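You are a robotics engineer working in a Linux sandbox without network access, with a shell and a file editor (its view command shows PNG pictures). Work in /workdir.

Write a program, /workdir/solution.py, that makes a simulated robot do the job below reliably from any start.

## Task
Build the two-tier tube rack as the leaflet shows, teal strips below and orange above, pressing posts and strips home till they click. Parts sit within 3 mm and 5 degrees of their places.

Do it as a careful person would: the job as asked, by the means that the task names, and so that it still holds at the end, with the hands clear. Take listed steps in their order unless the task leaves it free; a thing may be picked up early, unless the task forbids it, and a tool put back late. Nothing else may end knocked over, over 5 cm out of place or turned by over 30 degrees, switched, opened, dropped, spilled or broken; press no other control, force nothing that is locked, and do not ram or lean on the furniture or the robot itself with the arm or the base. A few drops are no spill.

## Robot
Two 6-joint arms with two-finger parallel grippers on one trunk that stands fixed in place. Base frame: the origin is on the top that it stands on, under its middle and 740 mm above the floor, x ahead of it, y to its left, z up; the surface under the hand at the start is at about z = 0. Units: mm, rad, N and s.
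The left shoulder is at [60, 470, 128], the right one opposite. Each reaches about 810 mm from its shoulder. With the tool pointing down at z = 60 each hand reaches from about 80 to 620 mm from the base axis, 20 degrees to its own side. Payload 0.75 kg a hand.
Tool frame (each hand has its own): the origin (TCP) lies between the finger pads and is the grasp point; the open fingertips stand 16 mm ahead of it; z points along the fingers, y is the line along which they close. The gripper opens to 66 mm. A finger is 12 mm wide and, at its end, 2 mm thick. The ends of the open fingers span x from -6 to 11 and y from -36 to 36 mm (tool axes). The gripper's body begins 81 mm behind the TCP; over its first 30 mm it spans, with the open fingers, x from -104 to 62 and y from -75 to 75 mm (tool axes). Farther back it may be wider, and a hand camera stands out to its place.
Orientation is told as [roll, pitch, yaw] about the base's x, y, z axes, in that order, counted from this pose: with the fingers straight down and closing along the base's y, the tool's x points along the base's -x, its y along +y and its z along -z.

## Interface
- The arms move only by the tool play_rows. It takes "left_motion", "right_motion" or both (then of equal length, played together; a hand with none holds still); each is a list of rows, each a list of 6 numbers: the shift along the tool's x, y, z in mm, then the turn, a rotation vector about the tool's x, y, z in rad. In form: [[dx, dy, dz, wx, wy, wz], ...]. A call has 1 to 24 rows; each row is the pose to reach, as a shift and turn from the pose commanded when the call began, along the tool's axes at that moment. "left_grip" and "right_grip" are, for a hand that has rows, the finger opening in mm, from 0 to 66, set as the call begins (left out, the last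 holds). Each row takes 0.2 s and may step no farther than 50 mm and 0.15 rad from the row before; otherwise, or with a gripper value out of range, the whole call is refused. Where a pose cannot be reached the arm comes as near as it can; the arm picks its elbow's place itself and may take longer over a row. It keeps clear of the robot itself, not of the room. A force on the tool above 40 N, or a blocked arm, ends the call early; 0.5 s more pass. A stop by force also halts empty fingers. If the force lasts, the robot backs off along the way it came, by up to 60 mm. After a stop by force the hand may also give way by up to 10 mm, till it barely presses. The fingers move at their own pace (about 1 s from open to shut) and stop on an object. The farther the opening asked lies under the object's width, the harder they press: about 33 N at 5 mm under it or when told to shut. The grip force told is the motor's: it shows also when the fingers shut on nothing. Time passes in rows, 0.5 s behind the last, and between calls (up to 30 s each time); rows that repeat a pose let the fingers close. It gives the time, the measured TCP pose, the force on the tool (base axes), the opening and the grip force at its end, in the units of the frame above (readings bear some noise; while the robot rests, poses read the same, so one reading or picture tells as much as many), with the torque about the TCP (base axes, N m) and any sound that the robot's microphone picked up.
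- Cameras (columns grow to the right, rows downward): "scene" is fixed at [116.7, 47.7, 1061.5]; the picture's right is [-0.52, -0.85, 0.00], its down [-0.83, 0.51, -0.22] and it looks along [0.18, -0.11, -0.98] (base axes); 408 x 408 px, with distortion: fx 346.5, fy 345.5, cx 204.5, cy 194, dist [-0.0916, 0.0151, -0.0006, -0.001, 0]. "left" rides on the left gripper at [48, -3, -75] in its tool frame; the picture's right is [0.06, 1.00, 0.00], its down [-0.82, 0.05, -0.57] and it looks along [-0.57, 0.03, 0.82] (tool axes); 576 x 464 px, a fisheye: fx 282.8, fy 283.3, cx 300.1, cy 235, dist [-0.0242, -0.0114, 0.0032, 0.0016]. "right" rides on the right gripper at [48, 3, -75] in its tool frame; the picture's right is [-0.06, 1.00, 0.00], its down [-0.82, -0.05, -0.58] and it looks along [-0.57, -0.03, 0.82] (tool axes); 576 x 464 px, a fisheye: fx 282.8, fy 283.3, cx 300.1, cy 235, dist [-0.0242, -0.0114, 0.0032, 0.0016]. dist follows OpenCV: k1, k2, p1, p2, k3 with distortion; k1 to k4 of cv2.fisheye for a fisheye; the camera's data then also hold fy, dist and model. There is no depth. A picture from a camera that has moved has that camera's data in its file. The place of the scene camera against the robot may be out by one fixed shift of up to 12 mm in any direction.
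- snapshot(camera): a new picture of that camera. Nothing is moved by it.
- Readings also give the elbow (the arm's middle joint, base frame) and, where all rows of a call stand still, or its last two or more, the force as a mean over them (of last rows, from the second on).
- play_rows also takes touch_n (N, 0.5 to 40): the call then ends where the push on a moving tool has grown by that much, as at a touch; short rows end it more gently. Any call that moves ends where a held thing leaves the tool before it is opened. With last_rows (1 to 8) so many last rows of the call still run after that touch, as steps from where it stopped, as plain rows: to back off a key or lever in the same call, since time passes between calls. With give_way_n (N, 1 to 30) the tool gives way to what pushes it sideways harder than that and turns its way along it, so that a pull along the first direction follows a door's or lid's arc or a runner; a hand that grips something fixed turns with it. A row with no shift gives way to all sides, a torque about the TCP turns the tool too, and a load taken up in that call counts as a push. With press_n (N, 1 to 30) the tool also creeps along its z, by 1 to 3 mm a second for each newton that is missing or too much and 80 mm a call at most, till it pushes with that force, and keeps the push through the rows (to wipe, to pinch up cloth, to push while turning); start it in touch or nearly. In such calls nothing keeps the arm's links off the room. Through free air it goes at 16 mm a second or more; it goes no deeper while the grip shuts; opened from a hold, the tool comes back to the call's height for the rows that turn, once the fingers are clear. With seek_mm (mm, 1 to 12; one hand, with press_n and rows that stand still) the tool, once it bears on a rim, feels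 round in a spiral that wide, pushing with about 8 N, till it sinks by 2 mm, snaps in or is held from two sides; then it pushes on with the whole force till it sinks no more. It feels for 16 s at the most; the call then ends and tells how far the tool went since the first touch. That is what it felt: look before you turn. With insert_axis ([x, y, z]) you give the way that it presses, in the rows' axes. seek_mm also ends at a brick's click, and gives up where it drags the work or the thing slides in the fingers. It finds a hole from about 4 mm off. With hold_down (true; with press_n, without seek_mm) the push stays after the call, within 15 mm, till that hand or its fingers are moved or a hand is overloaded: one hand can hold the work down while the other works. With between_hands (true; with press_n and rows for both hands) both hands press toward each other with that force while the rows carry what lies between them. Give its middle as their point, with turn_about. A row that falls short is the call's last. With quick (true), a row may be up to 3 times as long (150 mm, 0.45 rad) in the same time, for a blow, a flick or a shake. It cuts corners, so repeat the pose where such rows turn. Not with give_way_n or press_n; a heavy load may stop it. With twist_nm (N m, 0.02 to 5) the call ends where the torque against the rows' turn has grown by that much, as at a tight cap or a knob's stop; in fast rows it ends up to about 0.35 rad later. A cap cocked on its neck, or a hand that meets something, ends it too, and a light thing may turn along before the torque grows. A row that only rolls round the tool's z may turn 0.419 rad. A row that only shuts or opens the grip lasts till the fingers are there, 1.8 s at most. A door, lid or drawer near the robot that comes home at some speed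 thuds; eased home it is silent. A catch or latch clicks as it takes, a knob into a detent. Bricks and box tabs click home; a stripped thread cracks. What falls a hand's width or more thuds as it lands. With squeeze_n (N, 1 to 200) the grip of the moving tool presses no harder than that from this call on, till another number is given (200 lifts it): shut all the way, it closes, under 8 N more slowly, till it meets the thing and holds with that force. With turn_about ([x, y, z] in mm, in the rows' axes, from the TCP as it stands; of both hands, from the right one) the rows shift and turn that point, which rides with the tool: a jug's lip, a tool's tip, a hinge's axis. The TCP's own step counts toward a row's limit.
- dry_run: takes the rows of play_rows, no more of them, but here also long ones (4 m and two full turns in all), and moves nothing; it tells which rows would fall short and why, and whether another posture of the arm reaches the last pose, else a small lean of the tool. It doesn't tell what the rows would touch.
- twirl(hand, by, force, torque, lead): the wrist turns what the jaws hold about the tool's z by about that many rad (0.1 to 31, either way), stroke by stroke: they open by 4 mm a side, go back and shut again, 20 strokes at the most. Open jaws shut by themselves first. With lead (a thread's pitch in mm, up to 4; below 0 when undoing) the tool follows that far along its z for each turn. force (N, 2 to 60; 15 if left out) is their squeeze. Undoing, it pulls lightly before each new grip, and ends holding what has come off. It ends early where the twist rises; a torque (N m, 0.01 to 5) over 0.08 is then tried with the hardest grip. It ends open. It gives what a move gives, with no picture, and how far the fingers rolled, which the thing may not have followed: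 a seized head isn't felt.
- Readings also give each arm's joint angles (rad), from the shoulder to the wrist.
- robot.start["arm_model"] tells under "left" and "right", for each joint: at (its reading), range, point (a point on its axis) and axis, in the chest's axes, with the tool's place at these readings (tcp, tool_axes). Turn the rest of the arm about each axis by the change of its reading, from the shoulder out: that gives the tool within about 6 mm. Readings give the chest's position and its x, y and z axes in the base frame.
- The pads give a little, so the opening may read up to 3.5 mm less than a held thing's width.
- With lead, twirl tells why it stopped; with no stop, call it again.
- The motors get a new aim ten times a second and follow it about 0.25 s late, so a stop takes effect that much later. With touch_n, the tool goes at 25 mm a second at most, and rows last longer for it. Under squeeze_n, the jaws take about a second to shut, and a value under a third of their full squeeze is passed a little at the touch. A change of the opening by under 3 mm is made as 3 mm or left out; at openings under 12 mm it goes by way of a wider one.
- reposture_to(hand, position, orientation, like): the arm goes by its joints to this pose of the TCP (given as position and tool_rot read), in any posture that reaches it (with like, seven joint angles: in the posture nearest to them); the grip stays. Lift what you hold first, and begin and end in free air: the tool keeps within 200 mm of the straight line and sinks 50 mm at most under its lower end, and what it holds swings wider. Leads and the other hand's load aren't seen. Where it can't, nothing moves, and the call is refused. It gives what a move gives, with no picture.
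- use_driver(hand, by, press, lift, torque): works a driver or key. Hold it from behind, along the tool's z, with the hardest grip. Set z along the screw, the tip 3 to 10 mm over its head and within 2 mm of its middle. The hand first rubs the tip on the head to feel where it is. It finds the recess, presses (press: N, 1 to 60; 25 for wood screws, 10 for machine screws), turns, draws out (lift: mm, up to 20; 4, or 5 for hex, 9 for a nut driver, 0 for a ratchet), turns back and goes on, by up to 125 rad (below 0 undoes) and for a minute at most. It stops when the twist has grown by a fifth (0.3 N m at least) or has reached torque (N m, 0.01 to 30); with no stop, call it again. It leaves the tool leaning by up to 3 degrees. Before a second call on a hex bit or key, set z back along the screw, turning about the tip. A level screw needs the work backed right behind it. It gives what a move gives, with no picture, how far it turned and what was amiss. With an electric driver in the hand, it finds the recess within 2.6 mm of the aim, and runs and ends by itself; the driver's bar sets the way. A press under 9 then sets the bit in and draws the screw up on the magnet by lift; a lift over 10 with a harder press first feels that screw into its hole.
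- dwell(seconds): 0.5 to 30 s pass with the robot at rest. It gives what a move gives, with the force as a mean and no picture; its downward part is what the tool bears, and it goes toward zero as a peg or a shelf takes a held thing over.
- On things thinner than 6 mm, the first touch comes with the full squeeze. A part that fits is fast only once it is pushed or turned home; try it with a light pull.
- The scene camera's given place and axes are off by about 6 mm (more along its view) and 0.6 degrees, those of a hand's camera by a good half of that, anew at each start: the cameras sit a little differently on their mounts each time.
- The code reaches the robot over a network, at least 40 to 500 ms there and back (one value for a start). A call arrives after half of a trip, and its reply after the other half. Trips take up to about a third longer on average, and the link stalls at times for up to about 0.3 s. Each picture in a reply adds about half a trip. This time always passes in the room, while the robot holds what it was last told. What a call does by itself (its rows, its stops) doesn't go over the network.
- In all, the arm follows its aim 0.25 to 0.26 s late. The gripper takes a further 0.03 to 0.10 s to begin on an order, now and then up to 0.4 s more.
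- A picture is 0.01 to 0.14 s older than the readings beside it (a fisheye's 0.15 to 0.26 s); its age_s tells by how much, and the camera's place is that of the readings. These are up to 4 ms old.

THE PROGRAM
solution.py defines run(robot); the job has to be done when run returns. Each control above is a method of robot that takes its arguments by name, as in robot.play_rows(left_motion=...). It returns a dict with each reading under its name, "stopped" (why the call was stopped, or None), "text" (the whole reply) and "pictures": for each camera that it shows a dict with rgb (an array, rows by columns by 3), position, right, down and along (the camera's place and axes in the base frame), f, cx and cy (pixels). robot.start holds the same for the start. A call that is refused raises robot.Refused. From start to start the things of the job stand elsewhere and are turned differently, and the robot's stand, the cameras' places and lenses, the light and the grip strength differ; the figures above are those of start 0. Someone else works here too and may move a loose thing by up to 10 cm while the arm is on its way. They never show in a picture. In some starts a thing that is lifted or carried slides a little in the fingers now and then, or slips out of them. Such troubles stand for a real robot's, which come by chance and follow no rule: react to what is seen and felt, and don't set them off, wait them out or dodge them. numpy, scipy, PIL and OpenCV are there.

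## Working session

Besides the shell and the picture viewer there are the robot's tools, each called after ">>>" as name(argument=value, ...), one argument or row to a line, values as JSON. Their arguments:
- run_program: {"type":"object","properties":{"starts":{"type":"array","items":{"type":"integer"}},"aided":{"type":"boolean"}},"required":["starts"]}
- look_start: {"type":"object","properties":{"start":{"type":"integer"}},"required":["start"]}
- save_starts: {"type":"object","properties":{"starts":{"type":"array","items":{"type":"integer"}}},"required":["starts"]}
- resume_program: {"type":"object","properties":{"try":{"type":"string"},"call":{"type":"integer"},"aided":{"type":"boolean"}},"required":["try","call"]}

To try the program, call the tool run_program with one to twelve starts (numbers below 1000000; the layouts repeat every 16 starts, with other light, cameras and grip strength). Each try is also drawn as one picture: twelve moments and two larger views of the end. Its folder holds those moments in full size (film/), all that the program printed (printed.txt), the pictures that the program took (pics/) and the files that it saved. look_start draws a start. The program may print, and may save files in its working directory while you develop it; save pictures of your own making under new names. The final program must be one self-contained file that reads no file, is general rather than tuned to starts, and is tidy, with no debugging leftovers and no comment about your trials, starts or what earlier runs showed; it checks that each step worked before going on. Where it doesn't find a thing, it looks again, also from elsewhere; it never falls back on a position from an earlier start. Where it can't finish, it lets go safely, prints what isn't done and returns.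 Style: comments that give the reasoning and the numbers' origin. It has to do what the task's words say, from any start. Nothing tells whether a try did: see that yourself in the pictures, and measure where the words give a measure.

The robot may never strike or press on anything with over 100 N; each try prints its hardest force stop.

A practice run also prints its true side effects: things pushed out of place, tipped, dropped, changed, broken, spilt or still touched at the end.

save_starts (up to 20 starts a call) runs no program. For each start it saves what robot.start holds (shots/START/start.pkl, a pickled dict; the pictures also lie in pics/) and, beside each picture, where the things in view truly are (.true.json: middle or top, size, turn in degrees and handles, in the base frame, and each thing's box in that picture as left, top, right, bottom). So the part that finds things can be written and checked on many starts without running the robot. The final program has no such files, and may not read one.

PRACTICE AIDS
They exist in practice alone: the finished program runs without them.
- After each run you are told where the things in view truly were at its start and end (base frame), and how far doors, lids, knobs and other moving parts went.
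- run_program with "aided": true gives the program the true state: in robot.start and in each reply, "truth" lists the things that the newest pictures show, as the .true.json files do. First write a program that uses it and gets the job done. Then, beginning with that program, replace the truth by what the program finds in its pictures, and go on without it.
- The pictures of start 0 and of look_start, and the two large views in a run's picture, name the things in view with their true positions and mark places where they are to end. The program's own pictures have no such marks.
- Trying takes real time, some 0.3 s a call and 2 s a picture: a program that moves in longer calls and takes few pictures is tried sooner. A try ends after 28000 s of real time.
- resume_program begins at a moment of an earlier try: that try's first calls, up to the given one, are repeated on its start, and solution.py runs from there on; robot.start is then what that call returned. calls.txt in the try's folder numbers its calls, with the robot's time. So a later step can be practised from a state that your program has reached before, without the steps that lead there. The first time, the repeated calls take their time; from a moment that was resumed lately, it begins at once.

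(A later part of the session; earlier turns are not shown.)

```bash
cd /workdir && wc -l src/*.py && ls dev runs | tail -80 && cat src/g_world.py
```

```text
   132 src/a_vis.py
   300 src/b_fit.py
   176 src/c_shapes.py
   352 src/d_arm.py
   423 src/e_find.py
   337 src/f_plan.py
   350 src/g_world.py
   646 src/h_job.py
  2716 total
016_start12
016_start33
016_start35
016_start36
016_start42
016_start7
016_start8
017_start7
017_start8
018_start0
018_start11
018_start2
018_start33
018_start36
018_start6
018_start7
018_start8
019_start48
019_start49
019_start50
019_start51
019_start52
019_start53
019_start54
019_start57
019_start58
019_start61
019_start62
019_start63
020_start51
020_start53
020_start57
021_start51
021_start57
022_start48
022_start50
022_start54
022_start55
022_start56
022_start59
022_start60
022_start67
022_start68
022_start73
023_start51
023_start56
023_start68
023_start73
024_start80
024_start81
024_start82
024_start83
024_start84
024_start85
025_start80
025_start81
025_start82
025_start84
025_start85
025_start86
026_start54
026_start60
026_start68
026_start73
026_start87
026_start88
026_start89
026_start90
027_start101
027_start102
027_start103
027_start91
027_start92
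027_start93
027_start94
027_start95
027_start96
027_start97
027_start98
027_start99


# ---------------------------------------------------------------- what stands where

def tier(foot, strip):
    return [("tube", [pose((0, i * POCKET_PITCH, foot + POCKET_FLOOR + TUBE_RADIUS)) for i in range(-2, 3)]),
            (strip, [pose((k * RAIL_X, 0, foot + RAIL_TOP), rot_z(np.pi / 2)) for k in (1, -1)])]


# The leaflet's steps 2 to 7: a kind of part, and its seats in the rack's axes.
STEPS = (tier(PLATE_TOP, "teal strip")
         + [("post", [standing_at(*xy) for xy in grid_of([-RAIL_X, RAIL_X], [-POST_Y, POST_Y])]),
            ("rail", [rail_place(k, UPPER_FOOT) @ inverse(ALONG) for k in (1, -1)])]
         + tier(UPPER_FOOT, "orange strip"))
COUNT = {kind: sum(len(seats) for other, seats in STEPS if other == kind) for kind in PIECES}

# Where each hand looks down at first: x, y (towards its own side) and its heading; together they cover the table.
OVERVIEWS = [(350, -30, -1.0), (370, 80, -1.57), (370, 330, -1.57), (170, 230, 0), (350, 230, 0), (540, 230, 0)]
BY_THE_WALL = [(520, 440, 0), (400, 470, 1.57), (250, 440, 0)]

# To be believed, a part must show this share of its length in a plan view, and then this share of its edges (few, for
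# a post's ring or a strip's faint creases). A tumbled one must cover this area: about half of its narrowest outline.
LEAST_SCORE = {"tube": 0.4, "post": 0.45, "teal strip": 0.33, "orange strip": 0.33, "rail": 0.33}
LEAST_SUPPORT = {"tube": 0.55, "post": 0.33, "teal strip": 0.35, "orange strip": 0.35, "rail": 0.55}
LEAST_AREA = {"strip": 1000, "rail": 2200}


class Failed(Exception):
    """A step that cannot be done."""


class World:
    """The arms, the rack with what is built in, and the loose parts; and the ways to look at them."""

    def __init__(self, robot):
        self.robot, self.calibration = robot, Calibration()
        self.arms = [Arm(robot, side, self.calibration) for side in SIGN]
        self.rng = np.random.default_rng(1)
        self.loose, self.built = [], []
        # Till the table has been seen, all of it is taken to be as high as a standing post.
        self.fixed, self.wood = furniture([])
        self.fixed = np.maximum(self.fixed, 140)
        self.busy = None
        self.lost = None        # a part that has gone missing, where it was last
        self.watched = None     # the pictures of all three cameras from before the last move
        for arm in self.arms:
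            arm.take_command()

    # ------------------------------------------------------------ room

    def relief(self, without=None, finished=False):
        """All that stands on the table, but for one thing; if `finished`, with the whole rack built."""
        heights, rack = self.fixed.copy(), self.calibration.rack
        # Wood is as high as a cradle's ribs, except for the floor between them under a cradled tube. Any other
        # raised tube lies on something, perhaps unseen, that the fingers must not take along.
        floor = np.zeros_like(heights)
        for thing in self.loose:
            if self.cradled(thing):
                paint(floor, *apply(thing.place, [(-30, 0, 0), (30, 0, 0)]), 26)
                for x in (-68, 68):
                    paint(heights, *apply(upright(thing.kind, thing.place), [(x, -20, 5), (x, 20, 5)]), 8)
            elif thing.kind == "tube" and thing.place[2, 3] > 12:
                paint(heights, *thing.line() - 4.5 * Z, 12)
        heights = np.maximum(heights, self.wood * np.where(floor > 0, 9, 28)).astype(np.float32)
        for y in np.linspace(-84, 84, 9):
            paint(heights, *apply(rack, [(-102, y, PLATE_TOP), (102, y, PLATE_TOP)]), 20)
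        for k in (1, -1):
            paint_thing(heights, "rail", rack @ rail_place(k, PLATE_TOP) @ inverse(ALONG))
        for part in [Thing(kind, seat) for kind, seats in STEPS for seat in seats] if finished else self.built:
            paint_thing(heights, part.kind, rack @ part.place)
        for thing in self.loose:
            if thing is not without:
                paint_thing(heights, thing.kind, thing.place)
        return Relief(heights)

    def cradled(self, thing):
        """Whether it is a tube at a cradle's height (22 mm), level, with wood beside it."""
        beside = cells_of(apply(upright(thing.kind, thing.place), grid_of([-40, 0, 40], np.arange(-120, 121, 15), [0])))
        return (thing.kind == "tube" and thing.place[2, 3] > 16 and abs(thing.place[2, 0]) < 0.04
                and self.wood[tuple(beside.T)].sum() > 5)

    def carried(self, arm):
        """The points of the hand and of what it holds, in tool axes."""
        points = hand_points(arm.opening)
        if arm.load:
            line = arm.load.line(25) - 6 * arm.true_pose()[2, :3] * (arm.load.kind in RODS)
            points = np.r_[points, line]
        return points

    def resting(self, arm):
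        """Beside its shoulder, out of the other arm's way and above everything, the camera facing the table."""
        k = SIGN[arm.side]
        return arm.joints(pose((215, 440 * k, 330), rot_z(-1.15 * k) @ DOWN))

    def call_up(self, arm):
        """One arm works at a time, or none; the other rests."""
        if self.busy not in (None, arm):
            self.travel(self.busy, self.resting(self.busy), hold=1, grip=None if self.busy.load else 66)
        self.busy = arm

    def travel(self, arm, goal, **options):
        return arm.follow(way_to(arm, goal, self.relief(), self.carried(arm)), **options)

    # ------------------------------------------------------------ looking

    def overview(self, arm, target, heading, distance):
        """A picture from above a spot, leaning and turning no more than the arm's length and the walls require."""
        target = np.r_[target[:2], 0.0]
        sideways = np.cross(unit((target - arm.shoulder) * [1, 1, 0]), Z)
        changes = grid_of(np.arange(-8, 17) * 0.06, np.arange(-3, 4) * 0.25)
        turns = [rot_vec(lean * sideways) @ rot_z(heading + turn) @ rot_y(-0.05) @ DOWN for lean, turn in changes]
        tools = np.array([pose(target - R @ (distance * unit([-0.17, 0, 1]) + arm.mount[:3, 3]), R) for R in turns])
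        costs = pose_costs(arm, shifted(tools, -20 * Z), 66, self.relief(), 20) + np.abs(changes) @ [12, 6]
        if costs.min() > 18:
            return []
        self.call_up(arm)
        self.travel(arm, arm.joints(tools[costs.argmin()]), hold=1, grip=None if arm.load else 66)
        return [arm.snapshot()]

    def look(self, arm, points, near=None, distance=220, aim=-4 * Z):
        """A picture that shows the points, taken with the joints close to `near`, so that their errors are alike."""
        self.call_up(arm)
        opening = arm.opening if arm.load else 66
        carried = self.carried(arm) if arm.load else hand_points(opening)
        near = arm.q if near is None else near
        q = vantage(arm, points, near, self.relief(), carried, opening, self.rng, distance, aim)
        if q is not None:
            self.travel(arm, q, hold=1, grip=None if arm.load else opening)
        return arm.snapshot()

    def rack_bodies(self, place=None):
        """The rack as it is built so far. Rods mirror the rack around them, so they only count as hiding it."""
        place = self.calibration.rack if place is None else place
        solid, rods = list(BASE), []
        for part in self.built:
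            pieces = [(shape, part.place @ T) for shape, T in SLEEVES.get(part.kind, part.pieces)]
            (rods if part.kind in RODS else solid).extend(pieces)
        return [Body(solid, place), Body(rods, place, traced=False)]

    def scenery(self, without=None):
        """The rack and the loose parts, as bodies that only hide a part or lie behind it."""
        bodies = self.rack_bodies() + self.loose
        return [Body(body.pieces, body.place, traced=False) for body in bodies if body is not without]

    def sight_rack(self, shot, others=(), least=50):
        """Measures the camera against the rack, and other bodies with it. False if the rack is not there."""
        arm, bodies = shot.arm, self.rack_bodies() + list(others)
        if arm.load:
            bodies.append(Body(arm.load.pieces, inverse(arm.mount) @ arm.load.place, carried=True, traced=False))
        shot.locate()
        camera, cov = align(shot, shot.camera, self.calibration.camera_cov(arm, shot.q, True), bodies, shot.mask, 3)
        say("    rack", bodies[0].seen, round(bodies[0].support, 2), round(bodies[0].firmness, 2), step_to(shot.camera, camera)[:3])
        if bodies[0].seen < least or bodies[0].support < 0.45 or bodies[0].firmness < 0.3:
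            return False
        self.calibration.learn(arm, shot.q, camera, cov[:6, :6])
        shot.locate()
        return True

    def find_rack(self, shots):
        """Searches whole pictures for the rack. It looks the same when turned by half, so the nearer turn is kept."""
        for shot in shots:
            for place in find_plates(PlanView(shot, 15))[:2]:
                if place[:3, 0] @ self.calibration.rack[:3, 0] < 0:
                    place = place @ pose(rotation=rot_z(np.pi))
                bodies = self.rack_bodies(place)
                bodies[0].cov = spread(12, 12, 0, 0, 0, 0.06)
                align(shot, shot.camera, shot.cov, bodies, shot.mask, 3)
                if bodies[0].seen > 250 and bodies[0].support > 0.6:
                    self.calibration.set_rack(bodies[0].place, (25, 25, 0.1))
                    return self.sight_rack(shot)
        return False

    def balance_white(self, arm, shots):
        """The plate is white, which shows the camera's colour cast."""
        spots = apply(self.calibration.rack, grid_of(np.linspace(-70, 70, 8), np.linspace(-80, 80, 8), [PLATE_TOP]))
        colours = [shot.colours(shot.project(spots)[None])[0, shot.shows(spots)] for shot in shots]
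        colours = np.log(8 + np.concatenate(colours))
        colours = colours[colours.max(1) < 5.5]      # not burnt out
        if len(colours):
            arm.white = np.median(colours[:, [0, 2]] - colours[:, [1]], axis=0)

    def sweep(self, arm, jitter=0.0):
        k = SIGN[arm.side]
        views = np.array(OVERVIEWS + (BY_THE_WALL if k < 0 else []))
        views += jitter * self.rng.uniform(-1, 1, views.shape) * [40, 40, 0.5]
        return [shot for x, y, heading in views for shot in self.overview(arm, (x, k * y), k * heading, 400)]

    def survey(self):
        """Finds the rack, calibrates both arms on it, and lists the loose parts."""
        for arm in self.arms:
            self.travel(arm, self.resting(arm))
        shots, found = [], False
        for arm in self.arms:
            mine = self.sweep(arm)
            found = found or self.find_rack(mine)
            if not found:
                mine = self.sweep(arm, 1.0)
                if not self.find_rack(mine):
                    raise Failed("the rack's base is not to be seen")
                found = True
            close = self.look_around(self.calibration.rack[:3, 3], 290, arm)
            for shot in mine[:1] + close + mine[1:]:
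                self.calibration.travelled(arm.side, 600)
                self.sight_rack(shot)
            self.calibration.travelled(arm.side, 2000)
            for shot in mine + close:
                shot.locate()
            self.balance_white(arm, mine + close)
            shots += mine
        for shot in shots:
            shot.locate()
        self.fixed, self.wood = furniture([PlanView(shot, 0) for shot in shots])
        beside = GROUND[(self.fixed > 500) & (np.abs(GROUND[..., 0] - 250) < 100)][:, 1]
        self.arms[1].wall = shoulder_of("right")[1] - beside.max(initial=GROUND[0, 0, 1])
        self.gather(shots, list(PIECES))
        for thing in self.loose:
            thing.fallen = False

    def look_around(self, spot, distance=380, arm=None):
        """Two pictures from above a spot, so turned that what the fingers hide in one shows in the other."""
        arm = arm or min(self.arms, key=lambda arm: np.linalg.norm(arm.shoulder - spot))
        heading = np.arctan2(*(spot - arm.shoulder)[1::-1]) + self.rng.uniform(-0.3, 0.3)
        return [shot for turn in (0.9, -0.9) for shot in self.overview(arm, spot, heading + turn, distance)]

    def relocate_rack(self):
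        """The rack is not where it was: looks for it near there, then all over."""
        found = self.find_rack(self.look_around(self.calibration.rack[:3, 3]))
        if not (found or any(self.find_rack(self.sweep(arm, 1.0)) for arm in self.arms)):
            raise Failed("the rack is not to be seen")

    def on_rack(self, thing):
        return (np.abs(apply(inverse(self.calibration.rack), thing.line(9))[:, :2]) < [122, 104]).all(1).any()

    def stock(self, kind):
        return [thing for thing in self.loose if thing.kind == kind]

    def lacking(self, kind):
        return COUNT[kind] - sum(thing.kind == kind for thing in self.loose + self.built)

    def watch(self):
        """With the arms at rest, each camera takes a picture. Should a part fall, the next ones show where it went."""
        self.call_up(None)
        scene = SceneShot(self.robot.snapshot(camera="scene")["pictures"]["scene"])
        shots = [scene] + [arm.snapshot() for arm in self.arms]
        if self.lost:
            lost, self.lost = self.lost, None
            self.find_again(lost, shots)
        if not any(thing.perched for thing in self.loose):      # such a part may yet be lost again
            self.watched = shots

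    def find_again(self, lost, shots):
        """A part that was in the hand shows as a change in the pictures; else it is sought where it was last."""
        known, thing = len(self.loose), None if lost.source is None else self.newcomer(lost, shots)
        if thing or lost.perched:
            self.loose.append(thing or lost)
        else:
            self.gather(self.look_around(lost.place[:3, 3]), [lost.kind])
        for thing in self.loose[known:]:
            thing.misses = lost.misses * thing.overlaps(lost, 16)

    def newcomer(self, lost, shots):
        kind, scene = lost.kind, shots[0]
        self.watched[0].camera = scene.camera = align(scene, scene.camera, scene.cov, self.rack_bodies(), None, 3)[0]
        for shot in shots[1:]:
            self.sight_rack(shot)
        for shot in self.watched[1:] + shots[1:]:
            shot.locate()
        changes = [Change(*pair) for pair in zip(self.watched, shots)]
        gap = Thing(kind, lost.source).line(30) + 10 * Z * (kind not in RODS)      # where it was taken from
        for change in changes:
            change.leave_out(gap, 28 if kind == "rail" else 19)
        for arm in self.arms:       # they never come back to quite the same place
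            elbow, wrist, _, tool = chain(arm.shoulder, arm.q)
            links = np.linspace([arm.shoulder - 80 * Z, elbow, wrist], [elbow, wrist, tool[:3, 3]], 12)[:9]
            changes[0].leave_out(links.reshape(-1, 3), 85)
            changes[0].leave_out(apply(tool, hand_points(66)), 28)
        place = find_newcomer(changes, lost.length)
        if place is None:
            return None
        thing = Thing(kind, place)
        thing.fallen, thing.perched = True, self.on_rack(thing) or kind != "tube" and thing.line()[:, 2].max() > 30
        if thing.perched:
            thing.source = lost.source
        elif kind not in RODS:
            thing.place = pose(place[:3, 3] * [1, 1, 0], rot_z(np.arctan2(place[1, 0], place[0, 0])))
        return thing

    def search(self, kind, needed):
        """While too few are known, looks all over the table from new viewpoints."""
        for arm in 2 * sorted(self.arms, key=lambda arm: arm is not self.busy):
            if len(self.stock(kind)) < needed:
                self.gather(self.sweep(arm, 1.0), [kind])
        if not self.stock(kind):
            raise Failed(f"no {kind} is to be found")

    def gather(self, shots, kinds):
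        """Lists the parts of these kinds in the pictures; while some are lacking, doubtful ones get a closer look."""
        doubtful = self.list_things(shots, kinds)
        for kind in kinds:
            for thing in [thing for thing in doubtful if thing.kind == kind][:self.lacking(kind) + 2]:
                if self.lacking(kind) and not any(thing.overlaps(other, 16) for other in self.stock(kind)):
                    self.list_things(self.look_around(thing.place[:3, 3], 260), [kind])

    def list_things(self, shots, kinds):
        """Adds the parts that clearly show to the loose ones, while any are lacking. Gives the rest, best first."""
        rack = self.calibration.rack
        bars = [kind for kind in kinds if kind != "post" or len(kinds) == 1]     # a post lies only after a fall
        found = [bar for shot in shots for bar in find_bars(PlanView(shot, 12), bars)]
        if "post" in kinds:     # they stand in a wooden block; to believe in one elsewhere takes many pictures
            wood = cv2.dilate(furniture([PlanView(shot, 20) for shot in shots])[1].astype(np.uint8), disc(8))
            found += [top for top in find_post_tops(shots) if len(shots) > 3 or wood[tuple(cells_of(top[2][:3, 3]))]]
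        known = self.loose + [Thing(part.kind, rack @ part.place) for part in self.built] + [
            Thing("rail", rack @ rail_place(k, PLATE_TOP) @ inverse(ALONG)) for k in (1, -1)]
        clear, doubtful, tried = [], [], []
        for score, kind, place in sorted(found, key=lambda f: -f[0]):
            thing = Thing(kind, place)
            taken = [other for other in known + clear
                     if other.kind == kind or other.kind == "tube" and kind == "post" and not thing.standing]
            if (any(thing.overlaps(other, 16) for other in taken) or score < LEAST_SCORE[kind]
                    or any(thing.overlaps(other, 5) for other in tried if other.kind == kind)
                    or self.fixed[tuple(cells_of(place[:3, 3]))] > 60):
                continue
            tried.append(thing)
            thing = examine(kind, place, shots, tumbled=len(kinds) == 1)
            thing.score = score + thing.support
            say("  candidate", kind, round(score, 2), round(thing.support, 2), thing.place[:3, 3].round())
            if not any(thing.overlaps(other, 10) for other in taken):
                (clear if thing.support > LEAST_SUPPORT[kind] else doubtful).append(thing)
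        for thing in sorted(clear, key=lambda thing: -thing.score):
            if self.lacking(thing.kind):
                self.loose.append(thing)
                if thing.kind in RODS and not thing.standing:
                    thing.trace(shots)
        return sorted(doubtful, key=lambda thing: -thing.score)


def examine(kind, place, shots, tumbled):
    """Fits a part near this place; a rail with its pockets either way round."""
    options = [Thing(kind, place @ pose(rotation=rot_z(turn)), Thing(kind, place).doubt(1.3)) for turn in FACINGS[kind]]
    thing = max(options, key=lambda option: option.fit(shots))
    thing.fallen = True
    if tumbled and kind not in RODS and thing.support < LEAST_SUPPORT[kind]:
        # On another side its edges do not fit, but its outline does: that covers at least its narrowest view.
        areas = [max(match_outlines(shot, kind, place), key=lambda match: match[0])
                 for shot in thing.best_shots(shots)[:2]]
        if areas:
            thing.place = areas[0][1]
            thing.support = np.mean([area for area, _ in areas]) / LEAST_AREA[kind.split()[-1]] * LEAST_SUPPORT[kind]
            say("    outline", [round(area) for area, _ in areas])
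    return thing
```

```bash
cd /workdir && cat src/e_find.py
```

```text
# ---------------------------------------------------------------- finding things on the table

CELL = 2.0      # mm a pixel in a plan view
GROUND = np.stack(np.meshgrid(np.arange(-60, 760, CELL), np.arange(-780, 560, CELL), indexing="ij"), -1)


class Shot(Picture):
    """A hand camera's picture with its fingers masked; the arm's calibration gives `camera` and `cov`."""

    def __init__(self, data, arm):
        super().__init__(data)
        self.arm, self.q = arm, arm.q
        self.mask = finger_mask(self, arm.mount, arm.opening)
        self.locate()

    def locate(self):
        self.camera = self.arm.true_pose(self.q) @ self.arm.mount
        self.cov, self.white = self.arm.calibration.camera_cov(self.arm, self.q, False), self.arm.white

    def project(self, points):
        return self.pixels(apply(inverse(self.camera), points))

    def laid_out(self, points):
        """What it shows at a grid of points: log brightness, log red/green, log blue/green, and 1 where that holds."""
        uv = self.project(points)
        r, g, b = np.moveaxis(np.log(self.colours(uv, self.rgb.astype(np.float32)) + 8), -1, 0)
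        # A burnt-out red is redder than it reads.
        r += 0.2 * ramp(r - np.log(263), -0.06, -0.01) * ramp(r - b, 0.3, 0.6)
        valid = self.inside(uv) & (self.colours(uv, self.mask) == 0)
        return np.dstack([(r + g + b) / 3, r - g - self.white[0], b - g - self.white[1], valid]).astype(np.float32)

    def shows(self, points):
        uv = self.project(points)
        return self.inside(uv, 8) & (self.colours(uv[None], self.mask)[0] == 0)

    def range_of(self, place):
        return np.linalg.norm(place[:3, 3] - self.camera[:3, 3])


class SceneShot(Shot):
    """A picture of the fixed camera, whose stated place is off by some 12 mm and 0.6 degrees."""

    def __init__(self, data):
        Picture.__init__(self, data)
        self.camera, self.cov = self.place, spread(10, 10, 12, 0.01, 0.01, 0.01)
        self.mask, self.white = np.zeros((self.height, self.width), np.uint8), np.zeros(2)


class PlanView:
    """A picture laid out on a level plane."""

    def __init__(self, shot, height):
        self.height = height
        image = shot.laid_out(np.dstack([GROUND, np.full(GROUND.shape[:2], float(height))]))
        # Beyond 55 degrees from the vertical, things hide each other and a pixel covers several mm.
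        image[..., 3] *= np.linalg.norm(GROUND - shot.camera[:2, 3], axis=-1) < 1.43 * (shot.camera[2, 3] - height)
        left, top, columns, rows = cv2.boundingRect(image[..., 3].astype(np.uint8))
        self.crop = np.s_[top:top + max(rows, 1), left:left + max(columns, 1)]
        self.image, self.corner = image[self.crop].copy(), GROUND[top, left]

    def turned(self, angle):
        """The view resampled with its rows running along `angle`, and the map from (row, column) to base x, y."""
        axes = np.array([[-np.sin(angle), np.cos(angle)], [np.cos(angle), np.sin(angle)]]).T
        size = np.ceil(np.abs(axes.T) @ self.image.shape[:2]).astype(int) + 2
        shift = np.array(self.image.shape[:2]) / 2 - axes @ size / 2
        warp = np.column_stack([axes, shift])[::-1][:, [1, 0, 2]]
        image = cv2.warpAffine(self.image, warp, tuple(size[::-1].tolist()),
                               flags=cv2.INTER_LINEAR | cv2.WARP_INVERSE_MAP)
        return image, np.column_stack([CELL * axes, self.corner + CELL * shift])


def box_mean(image, along, across):
    return cv2.blur(image, (int(along / CELL) | 1, int(across / CELL) | 1), borderType=cv2.BORDER_CONSTANT)


def both_sides(image, distance, axis=0):
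    return np.roll(image, int(distance / CELL), axis), np.roll(image, -int(distance / CELL), axis)


def ramp(x, low, high):
    return np.clip((x - low) / (high - low), 0, 1)


def best_peaks(score, to_base, angle, least):
    rows, columns = np.nonzero((score > least) & (score == cv2.dilate(score, np.ones((9, 31), np.uint8))))
    return [(score[r, c], to_base @ [r, c, 1], angle) for r, c in zip(rows, columns)]


def find_plates(view):
    """Places where a bright plate lies between two dark rails, the likeliest first."""
    found = []
    for angle in np.arange(0, np.pi, np.pi / 36):
        image, to_base = view.turned(angle)
        valid = (image[..., 3] > 0.99).astype(np.float32)

        def level(along, across):
            seen = box_mean(valid, along, across)
            return np.where(seen > 0.3, box_mean(image[..., 0] * valid, along, across) / (seen + 1e-6), np.nan)

        rails = np.fmax(*both_sides(level(16, 170), RAIL_X, 1))
        rims = np.fmin(*both_sides(level(150, 24), 86))
        beyond = np.fmax(*both_sides(level(150, 20), 122))
        middle = level(150, 150)
        score = np.minimum(middle, rims) - rails + 1.5 * np.minimum(rims - beyond, 0.5)
        found += best_peaks(np.nan_to_num(score).astype(np.float32), to_base, angle, 0.5)
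    return [pose((*xy, 0), rot_z(angle)) for _, xy, angle in sorted(found, key=lambda f: -f[0])]


def coloured(image, kind):
    """How much each pixel has the colour of a strip or of a rail, from 0 to 1."""
    light, red, blue = np.moveaxis(image[..., :3], -1, 0)
    if kind == "rail":
        return ramp(np.percentile(light, 60) - light, -0.05, 0.3) * ramp(red + blue, -0.08, 0)
    return ramp(red + 0.3 * blue, 0.2, 0.32) if kind == "orange strip" else ramp(-red, 0.35, 0.55)


def bar_evidence(image, kind):
    """How much each pixel looks like the middle line of such a part lying along the rows, from 0 to 1.

    Against the white plate, the table has red/green -0.06 and blue/green -0.07, wood 0.25 and -0.5,
    steel 0 and 0.04, orange 0.55 and -0.3 to -0.7; teal has red/green -0.6; a rail is half as bright as the table.
    """
    core = box_mean(image, 10, 6)
    light, red, blue = core[..., 0], core[..., 1], core[..., 2]
    if kind in RODS:
        # Against each side, steel is bluer, or less green, or not as coloured, or grey and of another brightness.
        steps = [np.moveaxis(core - side, -1, 0) for side in both_sides(core, 12)]
        sides = [np.max([ramp(bluer, 0.02, 0.07),
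                         ramp(bluer + redder, 0.03, 0.08) * ramp(bluer, -0.03, 0),
                         ramp(np.abs(redder), 0.12, 0.25),
                         ramp(np.abs(lighter), 0.15, 0.35) * ramp(blue, -0.03, 0.01)], axis=0)
                 for lighter, redder, bluer, _ in steps]
        around = np.minimum(*both_sides(light, 22))
        return (np.minimum(*sides) * ramp(blue, -0.18, -0.08) * ramp(np.abs(red), 0.25, 0.12)
                * ramp(light - around, -0.6, -0.35))
    if kind == "rail":
        wide = box_mean(image[..., 0], 14, 18)
        return ramp(np.minimum(*both_sides(light, 22)) - wide, 0.15, 0.5) * ramp(np.abs(red), 0.25, 0.12)
    return box_mean(coloured(image, kind), 2, 18) - np.minimum(*both_sides(box_mean(coloured(image, kind), 2, 6), 20))


def bar_scores(image, kind):
    """For a part with its middle at each pixel: the share of its length that shows, and the share that is in view."""
    valid = (box_mean(image[..., 3], 10, 26) > 0.99).astype(np.float32)
    evidence, length = bar_evidence(image, kind) * valid, LENGTH[kind]
    overrun = np.maximum(*both_sides(box_mean(evidence, 24, 2), length / 2 + 16, 1))
    score = box_mean(1.3 * evidence - 0.3 * valid, length, 6) - 0.2 * overrun
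    return score.astype(np.float32), box_mean(valid, length, 6)


def find_bars(view, kinds):
    """Parts lying flat: (score, kind, place)."""
    found = []
    for angle in np.arange(0, np.pi, np.pi / 60):
        image, to_base = view.turned(angle)
        for kind in kinds:
            for value, xy, _ in best_peaks(bar_scores(image, kind)[0], to_base, angle, 0.33):
                found.append((value, kind, pose((*xy, view.height if kind in RODS else 0), rot_z(angle))))
    return found


def trace_bar(shot, kind, place, along, across):
    """The best place for a lying part within so many mm of this one, and the share of it that shows there."""
    x, y = np.meshgrid(np.arange(-220, 220.1, CELL), np.arange(-60, 60.1, CELL))
    score, in_view = bar_scores(shot.laid_out(apply(place, np.dstack([x, y, 0 * x + 8 * (kind not in RODS)]))), kind)
    near = (np.abs(x) <= along) & (np.abs(y) <= across)
    best = np.unravel_index(np.where(near, score - 2e-4 * np.hypot(x, y), -1).argmax(), x.shape)
    return place @ pose((x[best], y[best], 0)), score[best] / max(in_view[best], 0.2)


def match_outlines(shot, kind, place):
    """For each way in which a strip or rail may rest near this place: the area (mm2) by which its outline covers more
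    of its colour than of the ground, and the place where it does so.

    A rail's lit side may be as bright as the table, and its shadow as dark as the rest of it; so each of its edge
    points that is found counts as 30 mm2 more.
    """
    x, y = np.meshgrid(np.arange(-125, 126.0), np.arange(-50, 51.0))
    ground = np.dstack([x, y, 0 * x])
    turns = [place @ pose(rotation=rot_z(angle)) for angle in np.radians(np.arange(-4, 4.1, 1))]
    images = [shot.laid_out(apply(turn, ground)) for turn in turns]
    images = [((2 * coloured(image, kind) - 1) * (image[..., 3] > 0.99)).astype(np.float32) for image in images]
    found = []
    for _, way, _ in resting_ways(kind, place):
        shape, local = PIECES[kind][0]
        to_shape = inverse(way @ local)
        eye, points = apply(to_shape, shot.camera[:3, 3]), apply(to_shape, apply(place, ground[12:-12, 12:-12]))
        outline = np.isfinite(shape.hits(eye, (points - eye).reshape(-1, 3), 0)).reshape(points.shape[:2])
        areas = np.array([cv2.matchTemplate(image, outline.astype(np.float32), cv2.TM_CCORR) for image in images])
        turn, row, column = np.unravel_index(areas.argmax(), areas.shape)
        best, edges = turns[turn] @ pose((column - 12, row - 12, 0)), 0
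        if kind == "rail":
            body = Body([(shape, inverse(place) @ way @ local)], best, spread(4, 4, 1.2, 0.02, 0.01, 0.03))
            align(shot, shot.camera, np.zeros((6, 6)), [body], shot.mask, 3)
            edges = body.evidence
        found.append((areas.max() + 30 * edges, best))
    return found


def trace_rod(shot, place, length, along, across):
    """Looks for a lying rod within so many mm of a place. Gives the share of it that shows, and measurements:
    (a point of it, a direction, how far the point has to move that way, the doubt of that), in the place's axes."""
    eye = apply(inverse(place), shot.camera[:3, 3])
    up = unit(eye * [0, 1, 1])
    side, half = np.cross(up, X), length / 2

    # Its middle is the straight line with the most evidence; lines are told by their offsets at the two ends.
    x, y = np.meshgrid(np.arange(10 - half, half - 9, CELL), np.arange(-50, 50.1, CELL))
    image = shot.laid_out(apply(place, x[..., None] * X + y[..., None] * side))
    valid = (box_mean(image[..., 3], 2, 26) > 0.99).astype(np.float32)
    evidence = cv2.GaussianBlur(bar_evidence(image, "tube") * valid, (1, 7), 1, sigmaY=1.0)
    lines = grid_of(*[np.arange(-across, across + 0.1, 0.5)] * 2)
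    rows = (lines @ [0.5 - x[0] / length, 0.5 + x[0] / length] + 50) / CELL
    at = np.dstack([np.broadcast_to(np.arange(x.shape[1]), rows.shape), rows])
    best = (shot.colours(at, evidence).mean(1) - 1e-4 * (lines ** 2).sum(1)).argmax()
    found, measured = shot.colours(at[best], evidence), []
    for k, offset in zip((-1, 1), lines[best]):
        mine = found * (k * x[0] > 0)
        if mine.sum() > 6:
            middle = mine @ x[0] / mine.sum()
            measured.append((middle * X, side, np.interp(middle, [-half, half], lines[best]), 1.2))

        # Along a rod only the grain changes, so its end is the first change on the way out that is well above that.
        s, t = np.meshgrid(np.arange(half - along - 20, half + along + 3, 0.5), np.linspace(-4.2, 4.2, 9))
        skin = k * s[..., None] * X + (t + offset)[..., None] * side + np.sqrt(TUBE_RADIUS ** 2 - t * t)[..., None] * up
        image = cv2.GaussianBlur(shot.laid_out(apply(place, skin)), (0, 1), 2.5)
        # The mean of roots plays down a change in the narrow highlight alone.
        change = np.sqrt(np.linalg.norm(np.gradient(image, axis=1) * [1, 0, 4, 0], axis=2)).mean(0) ** 2
        peaks = np.r_[False, (change[1:-1] > change[:-2]) & (change[1:-1] >= change[2:]), False] & (s[0] > half - along)
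        strength = peaks * ramp(change / max(np.median(change[:60]), 0.002), 2.5, 6)
        lead = strength - np.r_[0, np.maximum.accumulate(strength)[:-1]]
        end = lead.argmax()
        if lead[end] > 0.2 and image[:, end, 3].min() > 0.99:
            slant = (eye[0] - k * half) / (eye @ up - TUBE_RADIUS)
            measured.append((k * half * X, X - slant * up, k * (s[0, end] - half), 0.7))
    return found.sum() / max(shot.colours(at[best], valid).sum(), 20), measured


def fit_rod(shot, place, cov, length, along, across):
    """Joins a rod's measurements with what was known: its place, covariance, the share that shows, the ends seen."""
    step = np.zeros(6)
    for _ in range(2):
        share, measured = trace_rod(shot, nudged(place, step), length, along, across)
        moves = np.array([np.r_[way, np.cross(point, way)] / doubt for point, way, _, doubt in measured]).reshape(-1, 6)
        misses = np.array([by / doubt for _, _, by, doubt in measured]) + moves @ step
        likely = misses ** 2 < 4 ** 2 * (np.diag(moves @ cov @ moves.T) + 1)
        moves, misses = moves[likely], misses[likely]
        gain = cov @ moves.T @ np.linalg.inv(moves @ cov @ moves.T + np.eye(len(moves)))
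        step = gain @ misses
    say("      rod", len(measured), likely.sum(), np.array([m[2] for m in measured]))
    return nudged(place, step), cov - gain @ moves @ cov, share, np.count_nonzero(moves[:, 0])


def pocket_filled(shot, seat, k):
    """Whether a tube's end lies in its pocket; None if that is hidden.

    In its pocket it is about twice as bright as the rail, and lower than the rail's top, which stays dark all round.
    Anywhere else it covers some of the back wall or of a rib, or leaves the pocket dark.
    """
    top = RAIL_TOP - POCKET_FLOOR - TUBE_RADIUS

    def patch(x, y, z):
        return shot.laid_out(apply(seat, (grid_of(x, y, [z]) * [k, 1, 1]).reshape(len(y), -1, 3)))

    wall = patch(np.arange(111, 115.1, 0.5), [-3, 0, 3], top)
    ribs = patch([99, 103, 107], [-12, -9.5, 9.5, 12], top)
    tube = patch([100, 103, 106], np.linspace(-3, 3, 5), 5.5)
    if min(image[..., 3].min() for image in (wall, ribs, tube)) < 0.99:
        return None
    rail = np.median(ribs[..., 0])
    covered = max(wall[..., 0].min(1).max(), np.median(ribs[..., 0], 1).max())
    return bool(covered - rail < 0.55 and tube[..., 0].mean() - rail > -0.1)


class Change:
    """What differs between two pictures from the same place."""

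    def __init__(self, before, after):
        self.shots, self.camera = (before, after), after.camera

    def leave_out(self, points, radius):
        shot = self.shots[0]
        points = apply(inverse(shot.camera), points)
        points = points[points[:, 2] > radius]
        for uv, size in zip(np.rint(shot.pixels(points)).astype(int).tolist(), shot.focal[0] * radius / points[:, 2]):
            cv2.circle(shot.mask, uv, int(size), 1, -1)

    def laid_out(self, points):
        """As for a picture; but the first value tells how surely something has changed, from 0 to 1."""
        before, after = (shot.laid_out(points) for shot in self.shots)
        valid = before[..., 3] * after[..., 3]
        # The grain is about even in the root of the brightness, where it comes to 0.2 at most.
        step = np.exp(np.maximum(before, after)[..., :1] / 2) / 2 * (after - before)
        change = np.linalg.norm(cv2.GaussianBlur(step[..., :3], (0, 0), 1), axis=-1)
        return np.dstack([ramp(change, 0.4, 1.6) * valid, step[..., 1:3], valid]).astype(np.float32)


def find_newcomer(changes, length):
    """The place of a bar that has turned up, or None. The first change, seen from above, gives the plane in which it
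    lies; the others, seen from the sides, its height at each end."""
    view, eye, found = PlanView(changes[0], 10), changes[0].camera[:3, 3], []
    for angle in np.arange(0, np.pi, np.pi / 120):
        image, to_base = view.turned(angle)
        core = box_mean(image[..., 0], 0.9 * length, 10)
        found += best_peaks(core - 0.5 * np.mean(both_sides(core, 24), 0), to_base, angle, 0.45)
    if not found:
        return None
    score, xy, angle = max(found, key=lambda f: f[0])
    # It may look longer, for being high, or shorter, for lying aslant: so its middle is that of all that has changed.
    along = np.arange(-0.7, 0.7, 0.01) * length
    ground = apply(pose((*xy, 10), rot_z(angle)), grid_of(along, np.arange(-12, 12.1, CELL), [0]).reshape(13, -1, 3))
    weights = np.minimum(changes[0].laid_out(ground)[..., 0], 0.7)
    middle = np.average(ground.reshape(-1, 3), 0, weights.ravel())
    line = middle + np.outer(np.linspace(-0.45, 0.45, 49) * length, rot_z(angle)[:, 0])

    heights = np.arange(0, 180, CELL)
    plane = line + (eye - line) * ((heights - 10) / (eye[2] - 10))[:, None, None]
    votes = cv2.GaussianBlur(sum(change.laid_out(plane)[..., 0] for change in changes[1:]), (0, 0), 1.5)
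    ends = grid_of(*[np.arange(2, len(heights), 0.5)] * 2)
    at = np.dstack(np.broadcast_arrays(np.arange(49), np.linspace(*ends.T, 49, axis=1)))
    fits = changes[0].shots[0].colours(at, votes).mean(1) - 0.002 * ends.sum(1)     # where nothing shows, it lies low
    a, b = line[[0, -1]] + (eye - line[[0, -1]]) * (CELL * ends[fits.argmax(), :, None] - 10) / (eye[2] - 10)
    say("  newcomer", round(score, 2), round(fits.max(), 2), a, b)
    return pose((a + b) / 2, rot_z(np.arctan2(*(b - a)[1::-1])) @ rot_y(-np.arcsin(unit(b - a)[2])))


BLOCK_PITCH = 46.0      # between the holes of the wooden block that holds the posts


def find_post_tops(shots):
    """Standing posts: a dark hole at a post's height that several pictures agree on, the more so in a row of four."""
    votes, views = np.zeros(GROUND.shape[:2]), np.zeros(GROUND.shape[:2])
    for shot in shots:
        view = PlanView(shot, POST_FOOT + POST_LENGTH)
        light, size = view.image[..., 0], cv2.getStructuringElement(cv2.MORPH_ELLIPSE, (9, 9))
        hole = cv2.morphologyEx(cv2.GaussianBlur(light, (0, 0), 1.0), cv2.MORPH_BLACKHAT, size)
        valid = cv2.erode(view.image[..., 3], size, borderValue=0)
        votes[view.crop] += valid * cv2.GaussianBlur(cv2.dilate(ramp(hole, 0.15, 0.7), np.ones((3, 3))), (0, 0), 0.7)
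        views[view.crop] += valid
    score = (votes / (views + 1.2)).astype(np.float32)
    peaks = (score > 0.25) & (score == cv2.dilate(score, np.ones((13, 13), np.uint8)))
    angles = np.radians(np.arange(180.0))
    steps = BLOCK_PITCH * np.arange(-3, 4)[:, None, None] * np.column_stack([np.cos(angles), np.sin(angles)])
    near, found = cv2.dilate(score, np.ones((3, 3))), []
    for value, xy in zip(score[peaks], GROUND[peaks]):
        row = near[tuple(cells_of(xy + steps).T)]
        mates = max(row[:, first:first + 4].sum(1).max() for first in range(4)) - row[0, 3]
        found.append((value + mates / 3, "post", standing_at(*xy)))
    return found


def best_lookalike(fitted, places):
    """A rail fitted from the first of these places; or from another or a look-alike, if that explains far more edges."""
    fits = [fitted(place) for place in places]
    for _ in range(3):
        best = max(fits, key=lambda rail: rail.evidence)
        fits += [fitted(best.place @ move) for move in LOOKALIKES]
        if max(rail.evidence for rail in fits) < 1.03 * best.evidence:
            break
    return max(fits, key=lambda rail: rail.evidence * (1.1 if rail is fits[0] else 1))


class Thing(Body):
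    """A loose part, one in the rack (placed in the rack's axes), or a held one (in the tool's)."""

    def __init__(self, kind, place, cov=None, held=False):
        super().__init__(PIECES[kind], place, cov)
        self.kind, self.length = kind, LENGTH[kind]
        self.score = 0.0        # how well it showed when it was found
        self.misses = 0.0       # for each grasp, a cost for the times that it has failed
        self.source = None      # where it was before it was taken
        self.fallen = False     # whether it may have tumbled
        self.perched = False    # whether it has fallen on something; then its place is that of its middle line
        self.ends = 0           # how often an end of a lying rod has shown where it should
        if kind == "post" and self.standing and not held:
            self.pieces, self.place = STANDING_POST, standing_at(*place[:2, 3])

    @property
    def standing(self):
        return abs(self.place[2, 0]) > 0.8

    def line(self, count=2):
        return apply(self.place, np.outer(np.linspace(-0.5, 0.5, count), X * self.length))

    def doubt(self, scale=1.0):
        """How far off a place from a plan view may be: strips and rails lie flat, rods may lie on other things."""
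        if self.standing:       # in the block; its ring tells little about its height
            return spread(0.5, 3 * scale, 3 * scale, 0, 0.01, 0.01)
        if self.kind in RODS:
            return spread(8 * scale, 4 * scale, 5 * scale, 0, 0.035 * scale, 0.03 * scale)
        return spread(5 * scale, 4 * scale, 1, 0.01, 0.01, 0.04 * scale)

    def overlaps(self, other, gap):
        """Whether a good part of this thing lies within `gap` of the other's middle line."""
        points = apply(inverse(other.place), self.line(9))
        off = np.hypot(np.maximum(np.abs(points[:, 0]) - other.length / 2, 0),
                       np.hypot(points[:, 1], points[:, 2] * other.standing))
        if self.standing:
            off = np.linalg.norm((self.line(9) - other.place[:3, 3])[:, :2], axis=1)
        return (off < gap).mean() > 0.4

    def best_shots(self, shots):
        """Up to four pictures that show the most of it from the closest."""
        shares = [shot.shows(self.line(7)).mean() / shot.range_of(self.place) for shot in shots]
        return [shots[i] for i in np.argsort(shares)[::-1][:4] if shares[i] > 0.5 * max(shares)]

    def fit(self, shots):
        """Refines the pose picture by picture; gives the share of its edges that were found."""
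        seen = found = 0
        for shot in self.best_shots(shots):
            self.cov = align(shot, shot.camera, shot.cov, [self], shot.mask)[1][6:12, 6:12]
            seen, found = seen + self.seen, found + self.seen * self.support
        self.seen, self.support = seen, found / max(seen, 1)
        return self.support

    def trace(self, shots):
        """A lying rod's flanks mirror the table, so its ends tell its height better than its edges do."""
        self.cov = self.doubt(1.5)
        for shot in self.best_shots(shots):
            cov = self.cov + spread(1.5, 1.5, 1, 0, 0.005, 0.005)
            self.place, self.cov = fit_rod(shot, self.place, cov, self.length, 25, 10)[:2]
```

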